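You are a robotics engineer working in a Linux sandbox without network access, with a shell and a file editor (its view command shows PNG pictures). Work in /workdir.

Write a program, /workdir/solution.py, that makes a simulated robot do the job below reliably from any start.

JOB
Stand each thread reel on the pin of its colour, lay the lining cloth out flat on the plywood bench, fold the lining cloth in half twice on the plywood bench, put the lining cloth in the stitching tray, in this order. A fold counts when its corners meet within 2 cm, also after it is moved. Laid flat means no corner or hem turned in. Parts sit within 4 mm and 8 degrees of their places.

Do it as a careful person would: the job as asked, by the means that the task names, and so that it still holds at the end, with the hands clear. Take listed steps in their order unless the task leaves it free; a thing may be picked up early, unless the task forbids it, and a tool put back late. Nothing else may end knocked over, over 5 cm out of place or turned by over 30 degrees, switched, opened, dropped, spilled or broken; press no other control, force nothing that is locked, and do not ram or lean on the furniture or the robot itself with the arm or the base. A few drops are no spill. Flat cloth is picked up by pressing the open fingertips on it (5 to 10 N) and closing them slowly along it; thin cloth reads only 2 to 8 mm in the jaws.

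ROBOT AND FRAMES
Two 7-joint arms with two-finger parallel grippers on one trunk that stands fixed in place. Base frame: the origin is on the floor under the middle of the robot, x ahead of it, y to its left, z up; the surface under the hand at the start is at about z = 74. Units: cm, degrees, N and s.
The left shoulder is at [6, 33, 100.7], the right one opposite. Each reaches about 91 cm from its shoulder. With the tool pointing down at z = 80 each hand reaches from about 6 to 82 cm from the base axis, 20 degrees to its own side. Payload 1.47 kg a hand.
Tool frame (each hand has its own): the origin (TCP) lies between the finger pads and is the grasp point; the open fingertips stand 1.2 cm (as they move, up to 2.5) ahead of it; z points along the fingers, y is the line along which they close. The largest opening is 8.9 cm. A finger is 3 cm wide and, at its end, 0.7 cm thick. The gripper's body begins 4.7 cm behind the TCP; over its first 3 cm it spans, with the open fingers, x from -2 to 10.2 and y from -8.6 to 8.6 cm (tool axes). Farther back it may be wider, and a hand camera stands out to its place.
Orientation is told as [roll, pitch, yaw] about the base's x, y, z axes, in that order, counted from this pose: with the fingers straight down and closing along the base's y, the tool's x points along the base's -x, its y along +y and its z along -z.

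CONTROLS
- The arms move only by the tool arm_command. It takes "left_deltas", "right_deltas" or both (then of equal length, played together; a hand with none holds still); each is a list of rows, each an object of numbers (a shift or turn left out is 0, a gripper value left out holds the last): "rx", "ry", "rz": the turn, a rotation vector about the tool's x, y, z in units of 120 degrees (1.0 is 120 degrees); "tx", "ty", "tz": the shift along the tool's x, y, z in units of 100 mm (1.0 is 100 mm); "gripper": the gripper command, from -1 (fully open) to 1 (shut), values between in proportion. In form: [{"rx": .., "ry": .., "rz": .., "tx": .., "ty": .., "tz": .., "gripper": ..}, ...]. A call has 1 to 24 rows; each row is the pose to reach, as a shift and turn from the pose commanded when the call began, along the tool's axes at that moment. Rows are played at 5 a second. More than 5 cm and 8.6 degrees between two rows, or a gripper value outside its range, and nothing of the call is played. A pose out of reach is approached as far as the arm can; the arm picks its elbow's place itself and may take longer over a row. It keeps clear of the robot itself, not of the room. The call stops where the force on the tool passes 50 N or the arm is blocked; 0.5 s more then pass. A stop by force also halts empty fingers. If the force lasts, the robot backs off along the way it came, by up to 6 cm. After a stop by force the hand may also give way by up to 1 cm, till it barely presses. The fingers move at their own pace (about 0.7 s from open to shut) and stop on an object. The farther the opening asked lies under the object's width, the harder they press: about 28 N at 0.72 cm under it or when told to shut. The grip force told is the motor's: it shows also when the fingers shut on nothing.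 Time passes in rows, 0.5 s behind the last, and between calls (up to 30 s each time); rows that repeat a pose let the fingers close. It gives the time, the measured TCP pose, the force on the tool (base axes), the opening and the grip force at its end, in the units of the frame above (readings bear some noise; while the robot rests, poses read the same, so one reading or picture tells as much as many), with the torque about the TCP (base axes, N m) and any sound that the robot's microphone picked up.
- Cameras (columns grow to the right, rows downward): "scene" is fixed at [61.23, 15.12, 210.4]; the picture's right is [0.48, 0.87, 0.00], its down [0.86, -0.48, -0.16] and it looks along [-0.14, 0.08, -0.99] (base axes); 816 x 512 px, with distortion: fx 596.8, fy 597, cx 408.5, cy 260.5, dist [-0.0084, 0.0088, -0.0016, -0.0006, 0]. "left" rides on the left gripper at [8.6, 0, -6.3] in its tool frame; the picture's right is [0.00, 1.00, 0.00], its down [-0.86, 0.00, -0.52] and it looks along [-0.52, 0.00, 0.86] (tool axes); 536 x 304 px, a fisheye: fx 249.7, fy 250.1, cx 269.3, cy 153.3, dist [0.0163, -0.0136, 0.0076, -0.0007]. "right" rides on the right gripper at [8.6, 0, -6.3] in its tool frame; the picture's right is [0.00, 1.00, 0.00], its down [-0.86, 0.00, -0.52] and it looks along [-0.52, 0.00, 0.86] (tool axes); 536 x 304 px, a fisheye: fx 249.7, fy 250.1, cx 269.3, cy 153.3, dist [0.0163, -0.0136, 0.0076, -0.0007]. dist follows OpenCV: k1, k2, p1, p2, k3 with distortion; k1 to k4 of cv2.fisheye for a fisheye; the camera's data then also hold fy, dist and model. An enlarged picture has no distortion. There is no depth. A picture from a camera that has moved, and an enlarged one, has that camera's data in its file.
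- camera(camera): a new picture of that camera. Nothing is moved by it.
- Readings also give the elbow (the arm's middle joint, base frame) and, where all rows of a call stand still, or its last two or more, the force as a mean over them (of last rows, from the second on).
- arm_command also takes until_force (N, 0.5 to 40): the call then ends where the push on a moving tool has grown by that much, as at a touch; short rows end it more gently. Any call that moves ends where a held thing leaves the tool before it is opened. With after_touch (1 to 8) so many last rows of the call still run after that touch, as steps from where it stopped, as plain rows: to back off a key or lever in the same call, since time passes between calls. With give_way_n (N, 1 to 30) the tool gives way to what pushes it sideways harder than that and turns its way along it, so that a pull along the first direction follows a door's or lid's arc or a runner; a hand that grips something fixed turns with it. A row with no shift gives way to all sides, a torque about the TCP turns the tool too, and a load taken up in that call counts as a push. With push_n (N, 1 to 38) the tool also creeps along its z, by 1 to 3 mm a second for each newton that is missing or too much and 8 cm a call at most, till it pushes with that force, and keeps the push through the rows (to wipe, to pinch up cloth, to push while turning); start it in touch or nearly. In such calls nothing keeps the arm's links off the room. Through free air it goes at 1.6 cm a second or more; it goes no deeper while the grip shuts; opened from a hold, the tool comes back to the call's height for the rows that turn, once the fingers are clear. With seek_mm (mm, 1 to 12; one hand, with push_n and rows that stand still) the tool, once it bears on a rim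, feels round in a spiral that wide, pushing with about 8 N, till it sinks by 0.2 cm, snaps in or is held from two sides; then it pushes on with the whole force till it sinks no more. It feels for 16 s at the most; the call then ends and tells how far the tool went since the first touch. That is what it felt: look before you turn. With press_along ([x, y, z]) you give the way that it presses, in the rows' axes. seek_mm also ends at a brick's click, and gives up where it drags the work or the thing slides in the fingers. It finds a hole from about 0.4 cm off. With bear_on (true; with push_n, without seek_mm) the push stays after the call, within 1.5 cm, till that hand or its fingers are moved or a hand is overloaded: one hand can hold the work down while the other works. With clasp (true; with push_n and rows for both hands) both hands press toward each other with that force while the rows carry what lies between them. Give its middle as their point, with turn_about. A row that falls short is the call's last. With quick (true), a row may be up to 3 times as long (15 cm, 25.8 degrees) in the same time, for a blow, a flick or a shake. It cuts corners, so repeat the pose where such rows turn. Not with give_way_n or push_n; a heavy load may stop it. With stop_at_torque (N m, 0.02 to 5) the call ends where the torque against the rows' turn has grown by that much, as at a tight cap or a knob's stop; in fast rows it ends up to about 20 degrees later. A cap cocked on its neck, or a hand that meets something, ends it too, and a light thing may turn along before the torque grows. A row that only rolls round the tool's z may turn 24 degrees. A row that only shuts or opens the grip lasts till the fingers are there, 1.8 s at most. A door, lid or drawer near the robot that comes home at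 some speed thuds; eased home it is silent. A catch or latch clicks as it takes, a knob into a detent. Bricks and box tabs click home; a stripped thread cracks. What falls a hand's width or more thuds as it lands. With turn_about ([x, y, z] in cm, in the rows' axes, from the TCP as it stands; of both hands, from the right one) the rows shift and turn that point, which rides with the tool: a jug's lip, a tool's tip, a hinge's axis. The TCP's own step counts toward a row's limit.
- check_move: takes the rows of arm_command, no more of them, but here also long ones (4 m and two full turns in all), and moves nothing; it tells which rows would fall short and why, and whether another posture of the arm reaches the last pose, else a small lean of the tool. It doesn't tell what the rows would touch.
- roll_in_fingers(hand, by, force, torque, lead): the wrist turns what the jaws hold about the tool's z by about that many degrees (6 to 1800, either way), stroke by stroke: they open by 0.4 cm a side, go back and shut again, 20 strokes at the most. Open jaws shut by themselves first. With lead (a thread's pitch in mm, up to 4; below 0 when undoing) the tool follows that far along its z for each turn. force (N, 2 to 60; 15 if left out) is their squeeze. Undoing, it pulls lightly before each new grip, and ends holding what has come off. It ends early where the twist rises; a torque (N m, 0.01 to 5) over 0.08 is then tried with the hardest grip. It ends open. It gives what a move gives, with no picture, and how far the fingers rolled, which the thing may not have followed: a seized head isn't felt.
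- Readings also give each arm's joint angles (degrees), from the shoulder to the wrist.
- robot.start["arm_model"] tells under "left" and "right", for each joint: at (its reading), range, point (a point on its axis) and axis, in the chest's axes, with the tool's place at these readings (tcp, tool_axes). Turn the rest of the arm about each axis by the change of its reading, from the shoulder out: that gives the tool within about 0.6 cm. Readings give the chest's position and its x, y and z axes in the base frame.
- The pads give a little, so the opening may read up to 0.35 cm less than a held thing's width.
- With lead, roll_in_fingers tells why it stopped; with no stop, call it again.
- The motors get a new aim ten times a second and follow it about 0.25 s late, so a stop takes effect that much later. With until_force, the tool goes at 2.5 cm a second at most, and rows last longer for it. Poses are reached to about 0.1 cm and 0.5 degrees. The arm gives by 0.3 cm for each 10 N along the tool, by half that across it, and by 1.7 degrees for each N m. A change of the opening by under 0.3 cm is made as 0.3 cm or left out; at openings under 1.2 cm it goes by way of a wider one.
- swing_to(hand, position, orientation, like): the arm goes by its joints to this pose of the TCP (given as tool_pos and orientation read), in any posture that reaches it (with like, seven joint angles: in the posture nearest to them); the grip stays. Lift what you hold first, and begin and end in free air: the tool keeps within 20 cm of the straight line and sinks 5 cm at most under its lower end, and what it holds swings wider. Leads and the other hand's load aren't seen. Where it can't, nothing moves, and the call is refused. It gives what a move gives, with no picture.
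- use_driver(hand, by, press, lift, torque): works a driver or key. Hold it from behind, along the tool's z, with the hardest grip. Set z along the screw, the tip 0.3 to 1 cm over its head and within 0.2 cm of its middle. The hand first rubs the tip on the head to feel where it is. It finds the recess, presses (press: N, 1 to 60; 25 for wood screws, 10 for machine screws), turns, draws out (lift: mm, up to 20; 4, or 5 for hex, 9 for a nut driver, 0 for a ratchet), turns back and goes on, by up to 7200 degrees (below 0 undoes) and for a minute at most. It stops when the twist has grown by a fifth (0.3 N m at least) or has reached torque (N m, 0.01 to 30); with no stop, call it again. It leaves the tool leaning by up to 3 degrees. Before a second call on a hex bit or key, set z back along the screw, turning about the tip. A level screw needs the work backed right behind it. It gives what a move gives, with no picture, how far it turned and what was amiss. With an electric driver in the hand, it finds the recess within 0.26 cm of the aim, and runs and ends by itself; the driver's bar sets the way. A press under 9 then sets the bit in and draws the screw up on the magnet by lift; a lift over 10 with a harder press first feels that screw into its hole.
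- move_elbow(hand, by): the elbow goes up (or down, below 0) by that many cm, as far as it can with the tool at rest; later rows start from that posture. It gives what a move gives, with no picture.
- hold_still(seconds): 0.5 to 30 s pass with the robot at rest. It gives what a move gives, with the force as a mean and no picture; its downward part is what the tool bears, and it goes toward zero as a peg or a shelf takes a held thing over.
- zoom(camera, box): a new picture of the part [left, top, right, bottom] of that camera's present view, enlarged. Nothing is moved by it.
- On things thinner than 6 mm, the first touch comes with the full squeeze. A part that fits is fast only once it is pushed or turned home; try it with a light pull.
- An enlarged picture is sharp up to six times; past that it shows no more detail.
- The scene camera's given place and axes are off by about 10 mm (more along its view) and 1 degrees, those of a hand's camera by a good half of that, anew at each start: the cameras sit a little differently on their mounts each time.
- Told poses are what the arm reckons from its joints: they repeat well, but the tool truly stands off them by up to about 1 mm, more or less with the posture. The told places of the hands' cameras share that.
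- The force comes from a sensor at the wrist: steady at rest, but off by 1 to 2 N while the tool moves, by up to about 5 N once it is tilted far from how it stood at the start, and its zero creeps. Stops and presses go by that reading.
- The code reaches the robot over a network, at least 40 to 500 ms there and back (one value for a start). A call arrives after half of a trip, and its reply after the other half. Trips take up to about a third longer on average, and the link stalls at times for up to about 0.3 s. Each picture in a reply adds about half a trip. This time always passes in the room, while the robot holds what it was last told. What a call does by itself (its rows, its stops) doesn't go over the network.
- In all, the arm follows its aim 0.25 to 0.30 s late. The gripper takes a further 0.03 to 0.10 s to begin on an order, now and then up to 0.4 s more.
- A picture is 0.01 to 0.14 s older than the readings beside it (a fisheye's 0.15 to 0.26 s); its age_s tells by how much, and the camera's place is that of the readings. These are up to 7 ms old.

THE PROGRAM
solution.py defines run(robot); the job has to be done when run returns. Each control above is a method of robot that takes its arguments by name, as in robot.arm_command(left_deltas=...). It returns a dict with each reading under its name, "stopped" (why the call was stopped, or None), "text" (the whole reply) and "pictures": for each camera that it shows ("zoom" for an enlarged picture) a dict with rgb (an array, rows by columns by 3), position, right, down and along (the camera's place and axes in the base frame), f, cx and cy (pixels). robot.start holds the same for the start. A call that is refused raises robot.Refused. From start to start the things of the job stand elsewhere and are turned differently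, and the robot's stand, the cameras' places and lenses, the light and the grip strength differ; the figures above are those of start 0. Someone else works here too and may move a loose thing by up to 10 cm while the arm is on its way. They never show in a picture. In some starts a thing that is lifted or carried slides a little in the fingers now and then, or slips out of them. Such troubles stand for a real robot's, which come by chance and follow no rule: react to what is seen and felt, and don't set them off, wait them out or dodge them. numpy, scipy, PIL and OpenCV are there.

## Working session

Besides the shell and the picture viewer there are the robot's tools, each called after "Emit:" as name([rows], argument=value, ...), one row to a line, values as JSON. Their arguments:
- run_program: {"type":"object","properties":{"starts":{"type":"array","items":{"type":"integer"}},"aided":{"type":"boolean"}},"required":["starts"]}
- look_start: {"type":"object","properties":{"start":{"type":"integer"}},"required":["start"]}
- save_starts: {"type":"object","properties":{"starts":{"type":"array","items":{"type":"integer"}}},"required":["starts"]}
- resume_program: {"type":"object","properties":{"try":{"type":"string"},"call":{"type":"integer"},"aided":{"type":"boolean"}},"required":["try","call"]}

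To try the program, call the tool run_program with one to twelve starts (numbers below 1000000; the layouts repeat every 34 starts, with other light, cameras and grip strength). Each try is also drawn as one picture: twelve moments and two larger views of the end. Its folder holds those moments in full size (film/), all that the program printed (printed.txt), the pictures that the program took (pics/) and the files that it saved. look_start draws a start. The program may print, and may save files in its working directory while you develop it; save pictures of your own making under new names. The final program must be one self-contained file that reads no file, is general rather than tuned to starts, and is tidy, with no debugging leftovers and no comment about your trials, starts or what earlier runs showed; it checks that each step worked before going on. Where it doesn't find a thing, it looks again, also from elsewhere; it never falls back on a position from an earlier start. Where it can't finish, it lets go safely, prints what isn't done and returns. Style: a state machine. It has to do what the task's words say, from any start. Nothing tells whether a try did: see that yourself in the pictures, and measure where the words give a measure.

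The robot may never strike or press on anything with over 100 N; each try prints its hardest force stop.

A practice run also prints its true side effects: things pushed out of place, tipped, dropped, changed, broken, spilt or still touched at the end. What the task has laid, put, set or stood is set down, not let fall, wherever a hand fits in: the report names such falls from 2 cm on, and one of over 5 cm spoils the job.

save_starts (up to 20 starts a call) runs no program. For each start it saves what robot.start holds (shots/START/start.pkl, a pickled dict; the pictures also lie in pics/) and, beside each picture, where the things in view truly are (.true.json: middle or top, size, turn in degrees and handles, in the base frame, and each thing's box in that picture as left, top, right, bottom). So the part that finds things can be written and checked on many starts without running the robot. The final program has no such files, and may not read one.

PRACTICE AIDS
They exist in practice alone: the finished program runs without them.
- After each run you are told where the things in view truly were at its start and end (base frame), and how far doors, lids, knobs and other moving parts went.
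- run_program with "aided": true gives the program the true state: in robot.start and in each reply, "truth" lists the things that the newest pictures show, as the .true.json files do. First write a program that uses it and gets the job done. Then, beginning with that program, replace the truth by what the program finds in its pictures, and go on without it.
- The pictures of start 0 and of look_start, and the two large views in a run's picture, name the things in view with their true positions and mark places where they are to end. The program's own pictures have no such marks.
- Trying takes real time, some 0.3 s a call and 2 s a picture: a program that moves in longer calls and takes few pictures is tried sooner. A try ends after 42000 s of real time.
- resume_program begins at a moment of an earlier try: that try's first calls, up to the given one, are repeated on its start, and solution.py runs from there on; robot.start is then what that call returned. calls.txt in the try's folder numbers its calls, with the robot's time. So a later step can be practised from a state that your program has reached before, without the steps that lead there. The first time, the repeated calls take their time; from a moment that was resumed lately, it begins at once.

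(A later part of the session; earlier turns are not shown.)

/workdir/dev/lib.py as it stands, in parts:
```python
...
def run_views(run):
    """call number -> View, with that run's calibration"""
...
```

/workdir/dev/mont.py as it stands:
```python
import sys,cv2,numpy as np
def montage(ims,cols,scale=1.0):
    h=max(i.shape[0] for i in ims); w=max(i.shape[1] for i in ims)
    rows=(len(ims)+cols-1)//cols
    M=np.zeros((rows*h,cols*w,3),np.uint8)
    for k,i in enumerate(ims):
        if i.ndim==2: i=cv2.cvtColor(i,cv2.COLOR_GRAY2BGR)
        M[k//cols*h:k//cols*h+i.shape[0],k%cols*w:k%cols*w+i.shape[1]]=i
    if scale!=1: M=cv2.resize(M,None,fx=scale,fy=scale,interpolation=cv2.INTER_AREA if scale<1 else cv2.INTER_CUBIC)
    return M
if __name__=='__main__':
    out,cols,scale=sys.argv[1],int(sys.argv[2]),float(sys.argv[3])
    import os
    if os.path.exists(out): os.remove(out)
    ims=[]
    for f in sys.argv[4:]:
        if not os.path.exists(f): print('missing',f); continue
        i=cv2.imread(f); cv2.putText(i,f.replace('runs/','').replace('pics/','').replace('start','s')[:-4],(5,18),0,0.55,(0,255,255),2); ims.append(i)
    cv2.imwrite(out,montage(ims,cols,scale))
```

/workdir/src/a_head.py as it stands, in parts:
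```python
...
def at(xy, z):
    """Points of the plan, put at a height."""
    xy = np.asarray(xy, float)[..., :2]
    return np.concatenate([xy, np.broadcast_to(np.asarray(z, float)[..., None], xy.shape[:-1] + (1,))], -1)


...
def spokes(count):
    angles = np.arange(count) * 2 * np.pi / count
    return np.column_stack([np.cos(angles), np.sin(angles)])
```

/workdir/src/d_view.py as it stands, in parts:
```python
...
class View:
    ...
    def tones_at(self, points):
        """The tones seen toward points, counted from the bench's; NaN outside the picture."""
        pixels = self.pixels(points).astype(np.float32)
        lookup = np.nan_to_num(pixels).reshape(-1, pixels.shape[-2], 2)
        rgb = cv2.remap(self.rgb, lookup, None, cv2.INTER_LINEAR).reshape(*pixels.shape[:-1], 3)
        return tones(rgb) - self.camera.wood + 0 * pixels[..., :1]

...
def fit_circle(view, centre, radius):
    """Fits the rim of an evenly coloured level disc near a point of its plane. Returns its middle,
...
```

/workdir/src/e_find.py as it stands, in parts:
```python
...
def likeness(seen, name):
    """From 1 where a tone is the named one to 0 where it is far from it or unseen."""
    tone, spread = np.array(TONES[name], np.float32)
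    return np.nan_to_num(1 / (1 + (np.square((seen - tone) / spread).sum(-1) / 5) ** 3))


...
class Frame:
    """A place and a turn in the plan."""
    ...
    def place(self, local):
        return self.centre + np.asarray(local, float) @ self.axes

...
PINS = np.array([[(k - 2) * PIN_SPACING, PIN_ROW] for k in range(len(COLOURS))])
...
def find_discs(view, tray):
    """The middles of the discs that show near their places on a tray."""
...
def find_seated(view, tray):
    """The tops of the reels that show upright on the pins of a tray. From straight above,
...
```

Emit:
run_program(starts=[2,6,7,12,13,16,22,33,11,15,24,31], aided=true)

```text
start 2: the program ran to its end; ended at 296 s after 156 calls; force stops 0; side effects: none; picture: runs/009_start2/film.png
truly, at the start (base frame, cm): stitching tray middle [63.2, -34.2, 76.7], turned -149.0 degrees; thread reel middle [64.3, 15.7, 76.8], turned 73.0 degrees; thread reel middle [58.1, 17.5, 76.8], turned -144.0 degrees; thread reel middle [45.5, 34.2, 77.7], turned -97.0 degrees; thread reel middle [51.6, 33.4, 77.7], turned -97.0 degrees; thread reel middle [53.7, 48.8, 76.8], turned -70.0 degrees; lining cloth middle [48.6, 7.0, 76.3], its own corners [[53.9, 9.9, 74.1], [57.2, -1.1, 75.0], [39.8, -0.8, 74.0], [42.4, 18.3, 74.1]], 25% lying open; plywood bench top [64.5, -4.3, 74.0], turned -90.0 degrees; stitching tray top [61.4, -31.2, 74.5], turned -149.0 degrees; reel board middle [45.5, 34.2, 74.4], turned -97.0 degrees
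truly, at the end (base frame, cm): stitching tray middle [63.2, -34.2, 76.7], turned -149.0 degrees; thread reel middle [66.3, -49.6, 78.8], turned 31.0 degrees; thread reel middle [70.8, -46.8, 78.8], turned 127.0 degrees; thread reel middle [80.1, -41.3, 78.8], turned -152.0 degrees; thread reel middle [61.7, -52.5, 78.8], turned -145.0 degrees; thread reel middle [75.4, -44.0, 78.8], turned 166.0 degrees; lining cloth middle [48.6, 7.0, 76.3], its own corners [[53.9, 9.9, 74.1], [57.2, -0.9, 75.0], [39.8, -0.8, 74.0], [42.4, 18.3, 74.1]], 25% lying open; plywood bench top [64.5, -4.3, 74.0], turned -90.0 degrees; stitching tray top [61.4, -31.3, 74.5], turned -149.0 degrees; reel board middle [45.5, 34.2, 74.4], turned -97.0 degrees

start 6: the program ran to its end; ended at 297 s after 147 calls; force stops 0; side effects: none; picture: runs/009_start6/film.png
truly, at the start (base frame, cm): stitching tray middle [41.4, -35.4, 76.7], turned -172.0 degrees; thread reel middle [61.2, 23.2, 76.8], turned -102.0 degrees; thread reel middle [52.4, 27.7, 76.8], turned -162.0 degrees; thread reel middle [37.9, 41.6, 77.7], turned -85.0 degrees; thread reel middle [44.1, 42.1, 77.7], turned -85.0 degrees; thread reel middle [45.0, 23.8, 76.8], turned 101.0 degrees; lining cloth middle [40.9, 5.5, 76.2], its own corners [[45.0, 9.3, 74.0], [49.2, -7.5, 74.1], [37.7, -7.0, 74.1], [30.3, 13.6, 74.1]], 30% lying open; plywood bench top [59.5, 0.7, 74.0], turned -90.0 degrees; stitching tray top [40.9, -32.0, 74.5], turned -172.0 degrees; reel board middle [37.9, 41.6, 74.4], turned -85.0 degrees
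truly, at the end (base frame, cm): stitching tray middle [40.8, -34.9, 76.7], turned -173.0 degrees; thread reel middle [37.2, -50.1, 78.8], turned -170.0 degrees; thread reel middle [42.6, -49.4, 78.8], turned 123.0 degrees; thread reel middle [53.4, -48.2, 78.8], turned -91.0 degrees; thread reel middle [32.0, -50.8, 78.8], turned -139.0 degrees; thread reel middle [48.0, -48.9, 78.8], turned 23.0 degrees; lining cloth middle [40.9, 5.5, 76.2], its own corners [[45.0, 9.3, 74.0], [49.2, -7.5, 74.1], [37.7, -7.0, 74.1], [30.3, 13.6, 74.1]], 30% lying open; plywood bench top [59.5, 0.7, 74.0], turned -90.0 degrees; stitching tray top [40.4, -31.4, 74.5], turned -173.0 degrees; reel board middle [37.9, 41.6, 74.4], turned -85.0 degrees

start 7: the program ran to its end; ended at 201 s after 89 calls; force stops 0; side effects: none; picture: runs/009_start7/film.png
truly, at the start (base frame, cm): stitching tray middle [50.9, -32.0, 76.7], turned -96.0 degrees; thread reel middle [53.3, 10.6, 76.8], turned -10.0 degrees; thread reel middle [49.4, 16.3, 76.8], turned 171.0 degrees; thread reel middle [39.7, 31.9, 77.7], turned -94.0 degrees; thread reel middle [45.9, 31.5, 77.7], turned -94.0 degrees; thread reel middle [33.1, 11.2, 76.8], turned 82.0 degrees; lining cloth middle [45.4, -3.4, 76.1], its own corners [[51.3, 2.8, 74.1], [56.0, -7.7, 74.1], [42.2, -14.9, 74.1], [33.3, 7.3, 74.1]], 28% lying open; plywood bench top [59.5, -9.3, 74.0], turned -90.0 degrees; stitching tray top [47.4, -31.7, 74.5], turned -96.0 degrees; reel board middle [39.7, 31.9, 74.4], turned -94.0 degrees
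truly, at the end (base frame, cm): stitching tray middle [51.3, -32.1, 76.7], turned -96.0 degrees; thread reel middle [65.3, -39.1, 78.8], turned -119.0 degrees; thread reel middle [65.8, -33.8, 78.8], turned 53.0 degrees; thread reel middle [67.2, -23.1, 78.8], turned -109.0 degrees; thread reel middle [64.8, -44.6, 78.8], turned 146.0 degrees; thread reel middle [66.5, -28.4, 78.8], turned -47.0 degrees; lining cloth middle [45.4, -3.4, 76.1], its own corners [[51.3, 2.8, 74.1], [56.0, -7.7, 74.1], [42.2, -14.9, 74.1], [33.3, 7.3, 74.1]], 28% lying open; plywood bench top [59.5, -9.3, 74.0], turned -90.0 degrees; stitching tray top [47.8, -31.7, 74.5], turned -96.0 degrees; reel board middle [39.7, 31.9, 74.4], turned -94.0 degrees

start 12: the program ran to its end; ended at 244 s after 118 calls; force stops 0; side effects: none; picture: runs/009_start12/film.png
truly, at the start (base frame, cm): stitching tray middle [72.5, -31.7, 76.7], turned 169.0 degrees; thread reel middle [52.7, 17.9, 76.8], turned 156.0 degrees; thread reel middle [46.8, 21.6, 76.8], turned 67.0 degrees; thread reel middle [42.5, 38.3, 77.7], turned -102.0 degrees; thread reel middle [48.5, 37.0, 77.7], turned -102.0 degrees; thread reel middle [36.3, 42.1, 77.7], turned -136.0 degrees; lining cloth middle [50.1, -1.8, 76.1], its own corners [[54.4, 3.2, 74.1], [59.9, -4.1, 77.0], [45.2, -12.0, 74.0], [39.7, 7.4, 74.1]], 28% lying open; plywood bench top [64.5, -4.2, 74.0], turned -90.0 degrees; stitching tray top [73.2, -28.3, 74.5], turned 169.0 degrees; reel board middle [42.5, 38.3, 74.4], turned -102.0 degrees
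truly, at the end (base frame, cm): stitching tray middle [72.5, -31.7, 76.7], turned 169.0 degrees; thread reel middle [64.5, -45.1, 78.8], turned 101.0 degrees; thread reel middle [69.7, -46.0, 78.8], turned 3.0 degrees; thread reel middle [80.3, -48.2, 78.8], turned 180.0 degrees; thread reel middle [59.0, -44.1, 78.8], turned -172.0 degrees; thread reel middle [75.0, -47.2, 78.8], turned 116.0 degrees; lining cloth middle [50.1, -1.8, 76.1], its own corners [[54.4, 3.2, 74.1], [59.9, -4.1, 77.0], [45.2, -12.0, 74.0], [39.7, 7.4, 74.1]], 28% lying open; plywood bench top [64.5, -4.2, 74.0], turned -90.0 degrees; stitching tray top [73.2, -28.2, 74.5], turned 169.0 degrees; reel board middle [42.5, 38.3, 74.4], turned -102.0 degrees

start 13: the program ran to its end; ended at 202 s after 113 calls; force stops 0; side effects: none; picture: runs/009_start13/film.png
truly, at the start (base frame, cm): stitching tray middle [56.1, -23.8, 76.7], turned -84.0 degrees; thread reel middle [45.4, 55.4, 76.8], turned -98.0 degrees; thread reel middle [53.4, 29.1, 76.8], turned -127.0 degrees; thread reel middle [46.7, 44.2, 77.7], turned -91.0 degrees; thread reel middle [52.9, 44.1, 77.7], turned -91.0 degrees; thread reel middle [33.0, 28.0, 76.8], turned 43.0 degrees; lining cloth middle [50.4, 11.6, 76.1], its own corners [[56.4, 17.8, 74.1], [61.0, 7.3, 74.1], [47.2, 0.1, 74.1], [38.3, 22.3, 74.1]], 28% lying open; plywood bench top [64.5, 5.7, 74.0], turned -90.0 degrees; stitching tray top [52.7, -24.1, 74.5], turned -84.0 degrees; reel board middle [46.7, 44.2, 74.4], turned -91.0 degrees
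truly, at the end (base frame, cm): stitching tray middle [56.1, -23.8, 76.7], turned -84.0 degrees; thread reel middle [71.2, -27.6, 78.8], turned 126.0 degrees; thread reel middle [70.7, -22.4, 78.8], turned -171.0 degrees; thread reel middle [69.6, -11.6, 78.8], turned -143.0 degrees; thread reel middle [71.7, -33.1, 78.8], turned 142.0 degrees; thread reel middle [70.1, -17.0, 78.8], turned 36.0 degrees; lining cloth middle [50.4, 11.6, 76.1], its own corners [[56.4, 17.8, 74.1], [61.0, 7.3, 74.1], [47.2, 0.1, 74.1], [38.3, 22.3, 74.1]], 28% lying open; plywood bench top [64.5, 5.7, 74.0], turned -90.0 degrees; stitching tray top [52.6, -24.1, 74.5], turned -84.0 degrees; reel board middle [46.7, 44.2, 74.4], turned -91.0 degrees

start 16: the program ran to its end; ended at 137 s after 80 calls; force stops 0; side effects: none; picture: runs/009_start16/film.png
truly, at the start (base frame, cm): stitching tray middle [60.2, -31.7, 76.7], turned 52.0 degrees; thread reel middle [30.5, 18.9, 76.8], turned 131.0 degrees; thread reel middle [52.1, 28.1, 76.8], turned -127.0 degrees; thread reel middle [45.3, 37.1, 77.7], turned -93.0 degrees; thread reel middle [51.5, 36.8, 77.7], turned -93.0 degrees; thread reel middle [56.7, 16.7, 76.8], turned 38.0 degrees; lining cloth middle [45.2, 1.7, 76.5], its own corners [[49.3, 5.8, 74.1], [55.1, -4.2, 74.1], [38.0, -8.0, 74.1], [39.7, 13.0, 74.1]], 26% lying open; plywood bench top [64.5, -4.3, 74.0], turned -90.0 degrees; stitching tray top [63.0, -33.8, 74.5], turned 52.0 degrees; reel board middle [45.3, 37.1, 74.4], turned -93.0 degrees
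truly, at the end (base frame, cm): stitching tray middle [60.2, -31.7, 76.7], turned 52.0 degrees; thread reel middle [52.0, -18.3, 78.8], turned 65.0 degrees; thread reel middle [48.7, -22.6, 78.8], turned 144.0 degrees; thread reel middle [42.0, -31.0, 78.8], turned 169.0 degrees; thread reel middle [55.3, -14.0, 78.8], turned -142.0 degrees; thread reel middle [45.3, -26.8, 78.8], turned -42.0 degrees; lining cloth middle [45.2, 1.7, 76.5], its own corners [[49.3, 5.8, 74.1], [55.1, -4.2, 74.1], [38.0, -8.0, 74.1], [39.7, 13.0, 74.1]], 26% lying open; plywood bench top [64.5, -4.3, 74.0], turned -90.0 degrees; stitching tray top [63.0, -33.8, 74.5], turned 52.0 degrees; reel board middle [45.3, 37.1, 74.4], turned -93.0 degrees

start 22: the program ran to its end; ended at 223 s after 116 calls; force stops 0; side effects: none; picture: runs/009_start22/film.png
truly, at the start (base frame, cm): stitching tray middle [53.8, -37.4, 76.7], turned -69.0 degrees; thread reel middle [33.3, 44.3, 76.8], turned 19.0 degrees; thread reel middle [43.1, 45.4, 76.8], turned 151.0 degrees; thread reel middle [43.1, 33.2, 77.7], turned -85.0 degrees; thread reel middle [49.3, 33.7, 77.7], turned -85.0 degrees; thread reel middle [40.0, 23.2, 76.8], turned 30.0 degrees; lining cloth middle [48.4, 7.2, 76.6], its own corners [[52.5, 12.0, 74.1], [59.0, 1.9, 74.9], [43.2, -0.6, 74.1], [41.2, 17.0, 74.1]], 23% lying open; plywood bench top [64.5, -4.3, 74.0], turned -90.0 degrees; stitching tray top [50.5, -38.7, 74.5], turned -69.0 degrees; reel board middle [43.1, 33.2, 74.4], turned -85.0 degrees
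truly, at the end (base frame, cm): stitching tray middle [53.6, -36.7, 76.7], turned -68.0 degrees; thread reel middle [69.3, -36.0, 78.8], turned -115.0 degrees; thread reel middle [67.1, -31.1, 78.8], turned 29.0 degrees; thread reel middle [63.0, -21.1, 78.8], turned -128.0 degrees; thread reel middle [71.3, -41.0, 78.8], turned -129.0 degrees; thread reel middle [65.1, -26.0, 78.8], turned -65.0 degrees; lining cloth middle [48.4, 7.2, 76.6], its own corners [[52.5, 12.0, 74.1], [59.0, 1.9, 74.9], [43.2, -0.6, 74.1], [41.2, 17.0, 74.1]], 23% lying open; plywood bench top [64.5, -4.3, 74.0], turned -90.0 degrees; stitching tray top [50.3, -38.0, 74.5], turned -68.0 degrees; reel board middle [43.1, 33.2, 74.4], turned -85.0 degrees

start 33: the program ran to its end; ended at 387 s after 207 calls; force stops 0; side effects: none; picture: runs/009_start33/film.png
truly, at the start (base frame, cm): stitching tray middle [59.1, -24.3, 76.7], turned -105.0 degrees; thread reel middle [55.9, 34.4, 76.8], turned 70.0 degrees; thread reel middle [50.3, 24.8, 76.8], turned 132.0 degrees; thread reel middle [43.2, 47.3, 77.7], turned -92.0 degrees; thread reel middle [49.4, 47.1, 77.7], turned -92.0 degrees; thread reel middle [37.8, 49.0, 77.7], turned -62.0 degrees; lining cloth middle [48.5, 7.5, 76.4], its own corners [[52.5, 12.1, 74.1], [59.2, 2.1, 74.1], [46.4, 1.8, 74.1], [38.9, 18.9, 74.1]], 23% lying open; plywood bench top [64.5, 5.7, 74.0], turned -90.0 degrees; stitching tray top [55.7, -23.4, 74.5], turned -105.0 degrees; reel board middle [43.2, 47.3, 74.4], turned -92.0 degrees
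truly, at the end (base frame, cm): stitching tray middle [58.6, -23.5, 76.7], turned -105.0 degrees; thread reel middle [71.5, -32.3, 78.8], turned 21.0 degrees; thread reel middle [72.9, -27.3, 78.8], turned 57.0 degrees; thread reel middle [75.6, -16.7, 78.8], turned -103.0 degrees; thread reel middle [70.1, -37.6, 78.8], turned 102.0 degrees; thread reel middle [74.2, -22.0, 78.8], turned -55.0 degrees; lining cloth middle [39.2, -8.0, 75.6], its own corners [[46.8, 3.8, 74.2], [56.2, -4.4, 74.7], [34.0, -16.2, 74.1], [35.3, -9.5, 74.1]], 24% lying open; plywood bench top [64.5, 5.7, 74.0], turned -90.0 degrees; stitching tray top [55.2, -22.6, 74.5], turned -105.0 degrees; reel board middle [43.2, 47.3, 74.4], turned -92.0 degrees

start 11: the program ran to its end; ended at 350 s after 165 calls; force stops 0; side effects: none; picture: runs/009_start11/film.png
truly, at the start (base frame, cm): stitching tray middle [53.1, -27.9, 76.7], turned -147.0 degrees; thread reel middle [45.3, 28.4, 76.8], turned 161.0 degrees; thread reel middle [70.3, 36.6, 76.8], turned -82.0 degrees; thread reel middle [38.6, 42.3, 77.7], turned -91.0 degrees; thread reel middle [44.8, 42.2, 77.7], turned -91.0 degrees; thread reel middle [38.7, 26.2, 76.8], turned -64.0 degrees; lining cloth middle [47.5, 8.3, 76.1], its own corners [[52.2, 13.2, 74.1], [58.3, 3.0, 74.1], [42.3, -0.6, 74.1], [34.3, 18.5, 74.1]], 30% lying open; plywood bench top [59.5, 0.7, 74.0], turned -90.0 degrees; stitching tray top [51.2, -25.0, 74.5], turned -147.0 degrees; reel board middle [38.6, 42.3, 74.4], turned -91.0 degrees
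truly, at the end (base frame, cm): stitching tray middle [53.1, -27.9, 76.7], turned -147.0 degrees; thread reel middle [56.7, -43.1, 78.8], turned 109.0 degrees; thread reel middle [61.0, -40.2, 78.8], turned -152.0 degrees; thread reel middle [70.1, -34.2, 78.8], turned -170.0 degrees; thread reel middle [52.0, -46.1, 78.8], turned 157.0 degrees; thread reel middle [65.5, -37.2, 78.8], turned -113.0 degrees; lining cloth middle [47.5, 8.3, 75.9], its own corners [[52.3, 13.2, 74.1], [58.0, 3.4, 74.1], [42.3, -0.6, 74.1], [34.3, 18.5, 74.1]], 31% lying open; plywood bench top [59.5, 0.7, 74.0], turned -90.0 degrees; stitching tray top [51.2, -25.0, 74.5], turned -147.0 degrees; reel board middle [38.6, 42.3, 74.4], turned -91.0 degrees

start 15: the program ran to its end; ended at 149 s after 87 calls; force stops 0; side effects: none; picture: runs/009_start15/film.png
truly, at the start (base frame, cm): stitching tray middle [50.8, -33.0, 76.7], turned -87.0 degrees; thread reel middle [32.4, 17.8, 76.8], turned 32.0 degrees; thread reel middle [46.3, 15.1, 76.8], turned -138.0 degrees; thread reel middle [38.5, 31.4, 77.7], turned -89.0 degrees; thread reel middle [44.6, 31.6, 77.7], turned -89.0 degrees; thread reel middle [25.2, 23.5, 76.8], turned -121.0 degrees; lining cloth middle [45.4, -3.4, 76.1], its own corners [[51.3, 2.8, 74.1], [56.0, -7.7, 74.1], [42.2, -14.9, 74.1], [33.3, 7.3, 74.1]], 28% lying open; plywood bench top [59.5, -9.3, 74.0], turned -90.0 degrees; stitching tray top [47.3, -33.2, 74.5], turned -87.0 degrees; reel board middle [38.4, 31.4, 74.4], turned -89.0 degrees
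truly, at the end (base frame, cm): stitching tray middle [50.8, -33.0, 76.7], turned -87.0 degrees; thread reel middle [65.7, -37.5, 78.8], turned -72.0 degrees; thread reel middle [65.5, -32.2, 78.8], turned 112.0 degrees; thread reel middle [65.0, -21.5, 78.8], turned -113.0 degrees; thread reel middle [66.1, -43.1, 78.8], turned -142.0 degrees; thread reel middle [65.2, -26.7, 78.8], turned 112.0 degrees; lining cloth middle [45.4, -3.4, 76.1], its own corners [[51.3, 2.8, 74.1], [56.0, -7.7, 74.1], [42.2, -14.9, 74.1], [33.3, 7.3, 74.1]], 28% lying open; plywood bench top [59.5, -9.3, 74.0], turned -90.0 degrees; stitching tray top [47.3, -33.1, 74.5], turned -87.0 degrees; reel board middle [38.4, 31.4, 74.4], turned -89.0 degrees

start 24: the program ran to its end; ended at 440 s after 233 calls; force stops 0; side effects: none; picture: runs/009_start24/film.png
truly, at the start (base frame, cm): stitching tray middle [64.0, -30.1, 76.7], turned -70.0 degrees; thread reel middle [66.3, 15.1, 76.8], turned 157.0 degrees; thread reel middle [41.1, 25.5, 76.8], turned -150.0 degrees; thread reel middle [43.1, 35.8, 77.7], turned -83.0 degrees; thread reel middle [49.2, 36.6, 77.7], turned -83.0 degrees; thread reel middle [35.9, 17.6, 76.8], turned 35.0 degrees; lining cloth middle [45.0, 1.6, 76.2], its own corners [[48.9, 7.7, 74.0], [55.9, -4.3, 74.4], [43.0, -9.7, 74.1], [34.5, 10.3, 74.1]], 27% lying open; plywood bench top [64.5, -4.3, 74.0], turned -90.0 degrees; stitching tray top [60.7, -31.3, 74.5], turned -70.0 degrees; reel board middle [43.1, 35.8, 74.4], turned -83.0 degrees
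truly, at the end (base frame, cm): stitching tray middle [64.0, -28.8, 76.7], turned -68.0 degrees; thread reel middle [79.7, -28.4, 78.8], turned 78.0 degrees; thread reel middle [77.7, -23.3, 78.8], turned 45.0 degrees; thread reel middle [73.8, -13.4, 78.8], turned -135.0 degrees; thread reel middle [81.7, -33.5, 78.8], turned -179.0 degrees; thread reel middle [75.8, -18.3, 78.8], turned -12.0 degrees; lining cloth middle [45.0, 1.6, 76.2], its own corners [[48.9, 7.7, 74.0], [55.9, -4.3, 74.4], [43.0, -9.7, 74.1], [34.5, 10.3, 74.1]], 27% lying open; plywood bench top [64.5, -4.3, 74.0], turned -90.0 degrees; reel board middle [43.1, 35.8, 74.4], turned -83.0 degrees

start 31: the program ran to its end; ended at 214 s after 116 calls; force stops 0; side effects: none; picture: runs/009_start31/film.png
truly, at the start (base frame, cm): stitching tray middle [55.9, -36.2, 76.7], turned 103.0 degrees; thread reel middle [44.3, 14.7, 76.8], turned -171.0 degrees; thread reel middle [51.2, 42.8, 76.8], turned 75.0 degrees; thread reel middle [43.3, 31.6, 77.7], turned -94.0 degrees; thread reel middle [49.5, 31.1, 77.7], turned -94.0 degrees; thread reel middle [56.7, 16.0, 76.8], turned -50.0 degrees; lining cloth middle [49.7, 0.9, 76.2], its own corners [[54.1, 6.2, 74.0], [60.5, -3.6, 74.1], [49.1, -9.6, 74.3], [39.0, 10.1, 74.1]], 28% lying open; plywood bench top [64.5, -9.3, 74.0], turned -90.0 degrees; stitching tray top [59.3, -35.4, 74.5], turned 103.0 degrees; reel board middle [43.3, 31.6, 74.4], turned -94.0 degrees
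truly, at the end (base frame, cm): stitching tray middle [55.5, -36.0, 76.7], turned 103.0 degrees; thread reel middle [39.9, -34.0, 78.8], turned 91.0 degrees; thread reel middle [41.3, -39.3, 78.8], turned -134.0 degrees; thread reel middle [43.7, -49.8, 78.8], turned 161.0 degrees; thread reel middle [38.7, -28.7, 78.8], turned -154.0 degrees; thread reel middle [42.4, -44.6, 78.8], turned -142.0 degrees; lining cloth middle [49.7, 0.9, 76.2], its own corners [[54.1, 6.2, 74.0], [60.5, -3.6, 74.1], [49.1, -9.6, 74.3], [39.0, 10.1, 74.1]], 28% lying open; plywood bench top [64.5, -9.3, 74.0], turned -90.0 degrees; stitching tray top [58.9, -35.2, 74.5], turned 103.0 degrees; reel board middle [43.3, 31.6, 74.4], turned -94.0 degrees
```

```bash
cd /workdir/dev; python seq.py 009 | grep -v '^$' | cut -c1-900
```

```text
009_start2 survey | pin:r30#20 pin | bla:l42#34 set_down | bla:r30#47 pin | whi:r15#59 pin !#65(anded pose is now the measured one) recover find right shift find right set_down | whi:r15#115 pin | blu:r15#127 pin | yel:r30#139 pin checks 
   CLOTH#156[295s/893] [295s/893]
009_start6 survey | pin:l0#19 !#22(k reel is no longer where it stood) recover find | pin:l15#28 set_down | pin:r0#38 pin | bla:r0#52 pin | whi:r15#64 pin find_pins pin | blu:r30#83 !#88(anded pose is now the measured one) recover find right set_down | blu:r0#118 pin | yel:r54#132 pin checks 
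   CLOTH#147[297s/944] [297s/944]
009_start7 survey | pin:l30#19 pin | bla:r15#32 pin | whi:r15#46 pin | blu:r15#59 pin | yel:r30#70 pin checks 
   CLOTH#89[200s/830] [200s/830]
009_start11 survey | pin:l0#19 set_down | pin:r30#29 pin | bla:r15#42 pin | whi:l0#53 set_down | whi:r0#64 pin | blu:r15#78 pin | yel:r42#92 !#98(anded pose is now the measured one) recover find right shift find right set_down find | yel:r15#150 pin checks 
   CLOTH#165[349s/1081] [349s/1081]
009_start12 survey | pin:l0#19 !#24(anded pose is now the measured one) recover find | pin:l0#31 set_down | pin:r30#41 pin | bla:l0#53 set_down | bla:r30#64 pin | whi:r15#76 pin | blu:r0#87 pin | yel:r30#100 pin checks 
   CLOTH#118[243s/756] [243s/756]
009_start13 survey | pin:l15#19 pin | bla:r15#30 pin | whi:r30#44 pin find | blu:l0#61 set_down | blu:r15#72 pin | yel:l0#84 set_down | yel:r15#95 pin checks 
   CLOTH#113[202s/645] [202s/645]
009_start15 survey | yel:r42#19 pin | blu:r15#32 pin | whi:r15#43 pin | bla:r15#54 pin | pin:l30#67 pin checks 
   CLOTH#87[149s/476] [149s/476]
009_start16 survey | yel:l0#21 pin | blu:l0#32 pin | whi:l0#43 pin | bla:l15#54 pin | pin:l15#65 pin checks 
   CLOTH#80[136s/452] [136s/452]
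009_start22 survey | yel:r30#19 pin | blu:l0#32 | blu:l15#37 | blu:l15#41 set_down | blu:r15#51 pin | whi:l15#65 set_down | whi:r0#76 pin | bla:r0#88 pin | pin:l30#99 pin checks 
   CLOTH#116[223s/697] [223s/697]
009_start24 survey | yel:r42#20 pin | blu:r30#33 pin | whi:r15#44 pin !#50(anded pose is now the measured one) recover find right shift !#70(anded pose is now the measured one) recover find right shift find right set_down | whi:r15#126 pin !#134(anded pose is now the measured one) recover | bla:r15#137 pin | pin:l30#148 pin find right set_down | whi:r15#184 pin !#190(anded pose is now the measured one) recover find right set_down | whi:r15#216 pin checks 
   CLOTH#233[440s/1322] [440s/1322]
009_start31 survey | pin:r42#19 !#24(k reel is no longer where it stood) recover find | pin:l0#32 set_down | pin:r0#42 pin | bla:r0#54 pin | whi:l30#65 pin find | blu:r0#83 pin | yel:l0#96 | yel:l0#101 pin checks 
   CLOTH#116[214s/743] [214s/743]
009_start33 survey | pin:l42#21 pin | bla:l0#32 set_down !#39(anded pose is now the measured one) recover find right set_down !#57(anded pose is now the measured one) recover find right set_down | bla:r15#80 pin | whi:r15#92 pin find_pins pin find_pins pin find_pins !#109(the white pin is not to be seen) recover set_down | whi:r15#116 pin find_pins pin find_pins pin | blu:r42#135 pin | yel:l0#146 set_down | yel:r15#157 !#163(anded pose is now the measured one) recover find right set_down | yel:r15#187 pin checks 
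   CLOTH#207[386s/1649] [386s/1649]
```

View /workdir/runs/009_start33/film.png

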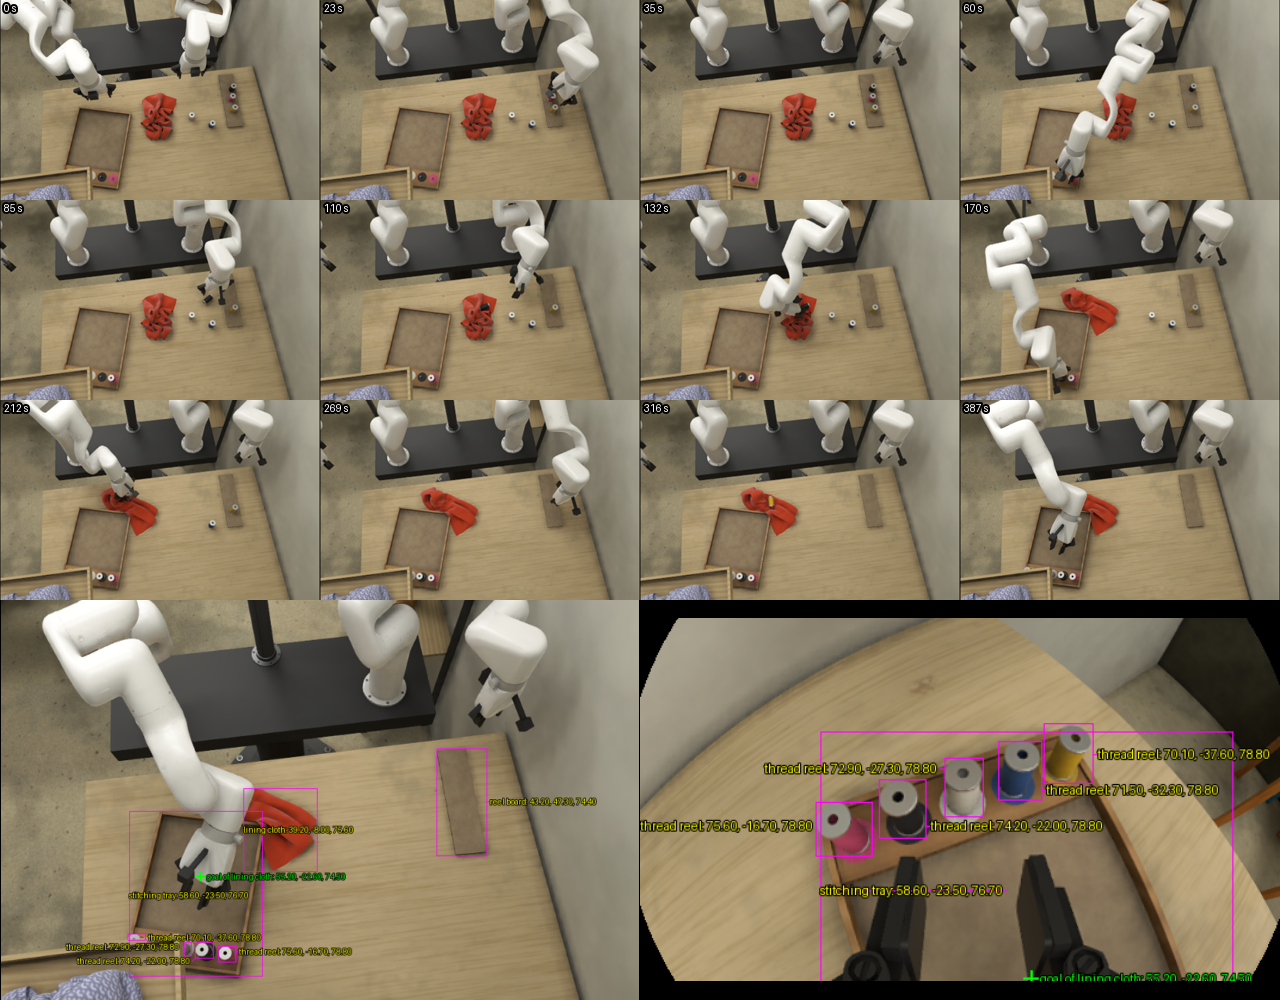

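```bash
cd /workdir/dev; cat > t1.py <<'EOF'
from lib import *
from PIL import Image
ims=[]
for run,lo,hi in(('009_start33',97,128),('009_start6',69,74)):
  V=run_views(run)
  for n in V.ns:
    if lo<=n<=hi:
        v=V[n]; t=[t for t in V.J[n]['truth'] if t['name']=='stitching tray' and 'centre' in t]
        if not t: continue
        tray=Frame(np.array(t[0]['centre'][:2]),t[0]['yaw']); p=at(tray.place(PINS[2]),76.)
        m,r,s=fit_circle(v,p,2.2); tn=v.tones_at(m+at(1.6*spokes(24),0.))
        print(n,list(find_discs(v,tray)),list(find_seated(v,tray)),round(r,2),s,likeness(tn,'white').mean().round(2),np.median(tn,0)); ims.append(v.rgb)
Image.fromarray(np.hstack(ims[:3])).save('../tmp/a.png')
EOF
python t1.py
```

```text
99 ['pink', 'black', 'white', 'blue', 'yellow'] ['pink', 'black', 'white'] 2.27 1.0 1.0 [ 0.14 -0.1   0.19]
101 ['pink', 'white', 'blue', 'yellow'] ['pink', 'black'] 2.3 1.0 1.0 [ 0.14 -0.09  0.2 ]
103 ['pink', 'black', 'white', 'blue', 'yellow'] ['pink', 'black', 'white'] 2.26 1.0 1.0 [ 0.17 -0.09  0.19]
105 ['pink', 'white', 'blue', 'yellow'] ['pink', 'black'] 2.29 1.0 1.0 [ 0.26 -0.1   0.2 ]
107 ['pink', 'black', 'white', 'blue', 'yellow'] ['pink', 'black'] 2.26 1.0 1.0 [ 0.04 -0.09  0.19]
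109 ['pink', 'white', 'blue', 'yellow'] ['pink', 'black'] 2.3 1.0 1.0 [ 0.2 -0.1  0.2]
116 [] [] 2.2 0.0 0.0 [nan nan nan]
119 [] [] 2.2 0.0 0.0 [nan nan nan]
123 ['pink', 'black', 'white', 'blue', 'yellow'] ['pink', 'black'] 2.26 1.0 1.0 [ 0.11 -0.1   0.19]
125 ['pink', 'white', 'blue', 'yellow'] ['pink', 'black'] 2.29 1.0 1.0 [ 0.24 -0.1   0.2 ]
127 ['pink', 'black', 'white', 'blue', 'yellow'] ['pink', 'black', 'white'] 2.26 1.0 1.0 [ 0.15 -0.1   0.19]
73 ['pink', 'white', 'blue'] ['pink', 'black', 'white'] 2.25 1.0 1.0 [ 0.14 -0.1   0.2 ]
```

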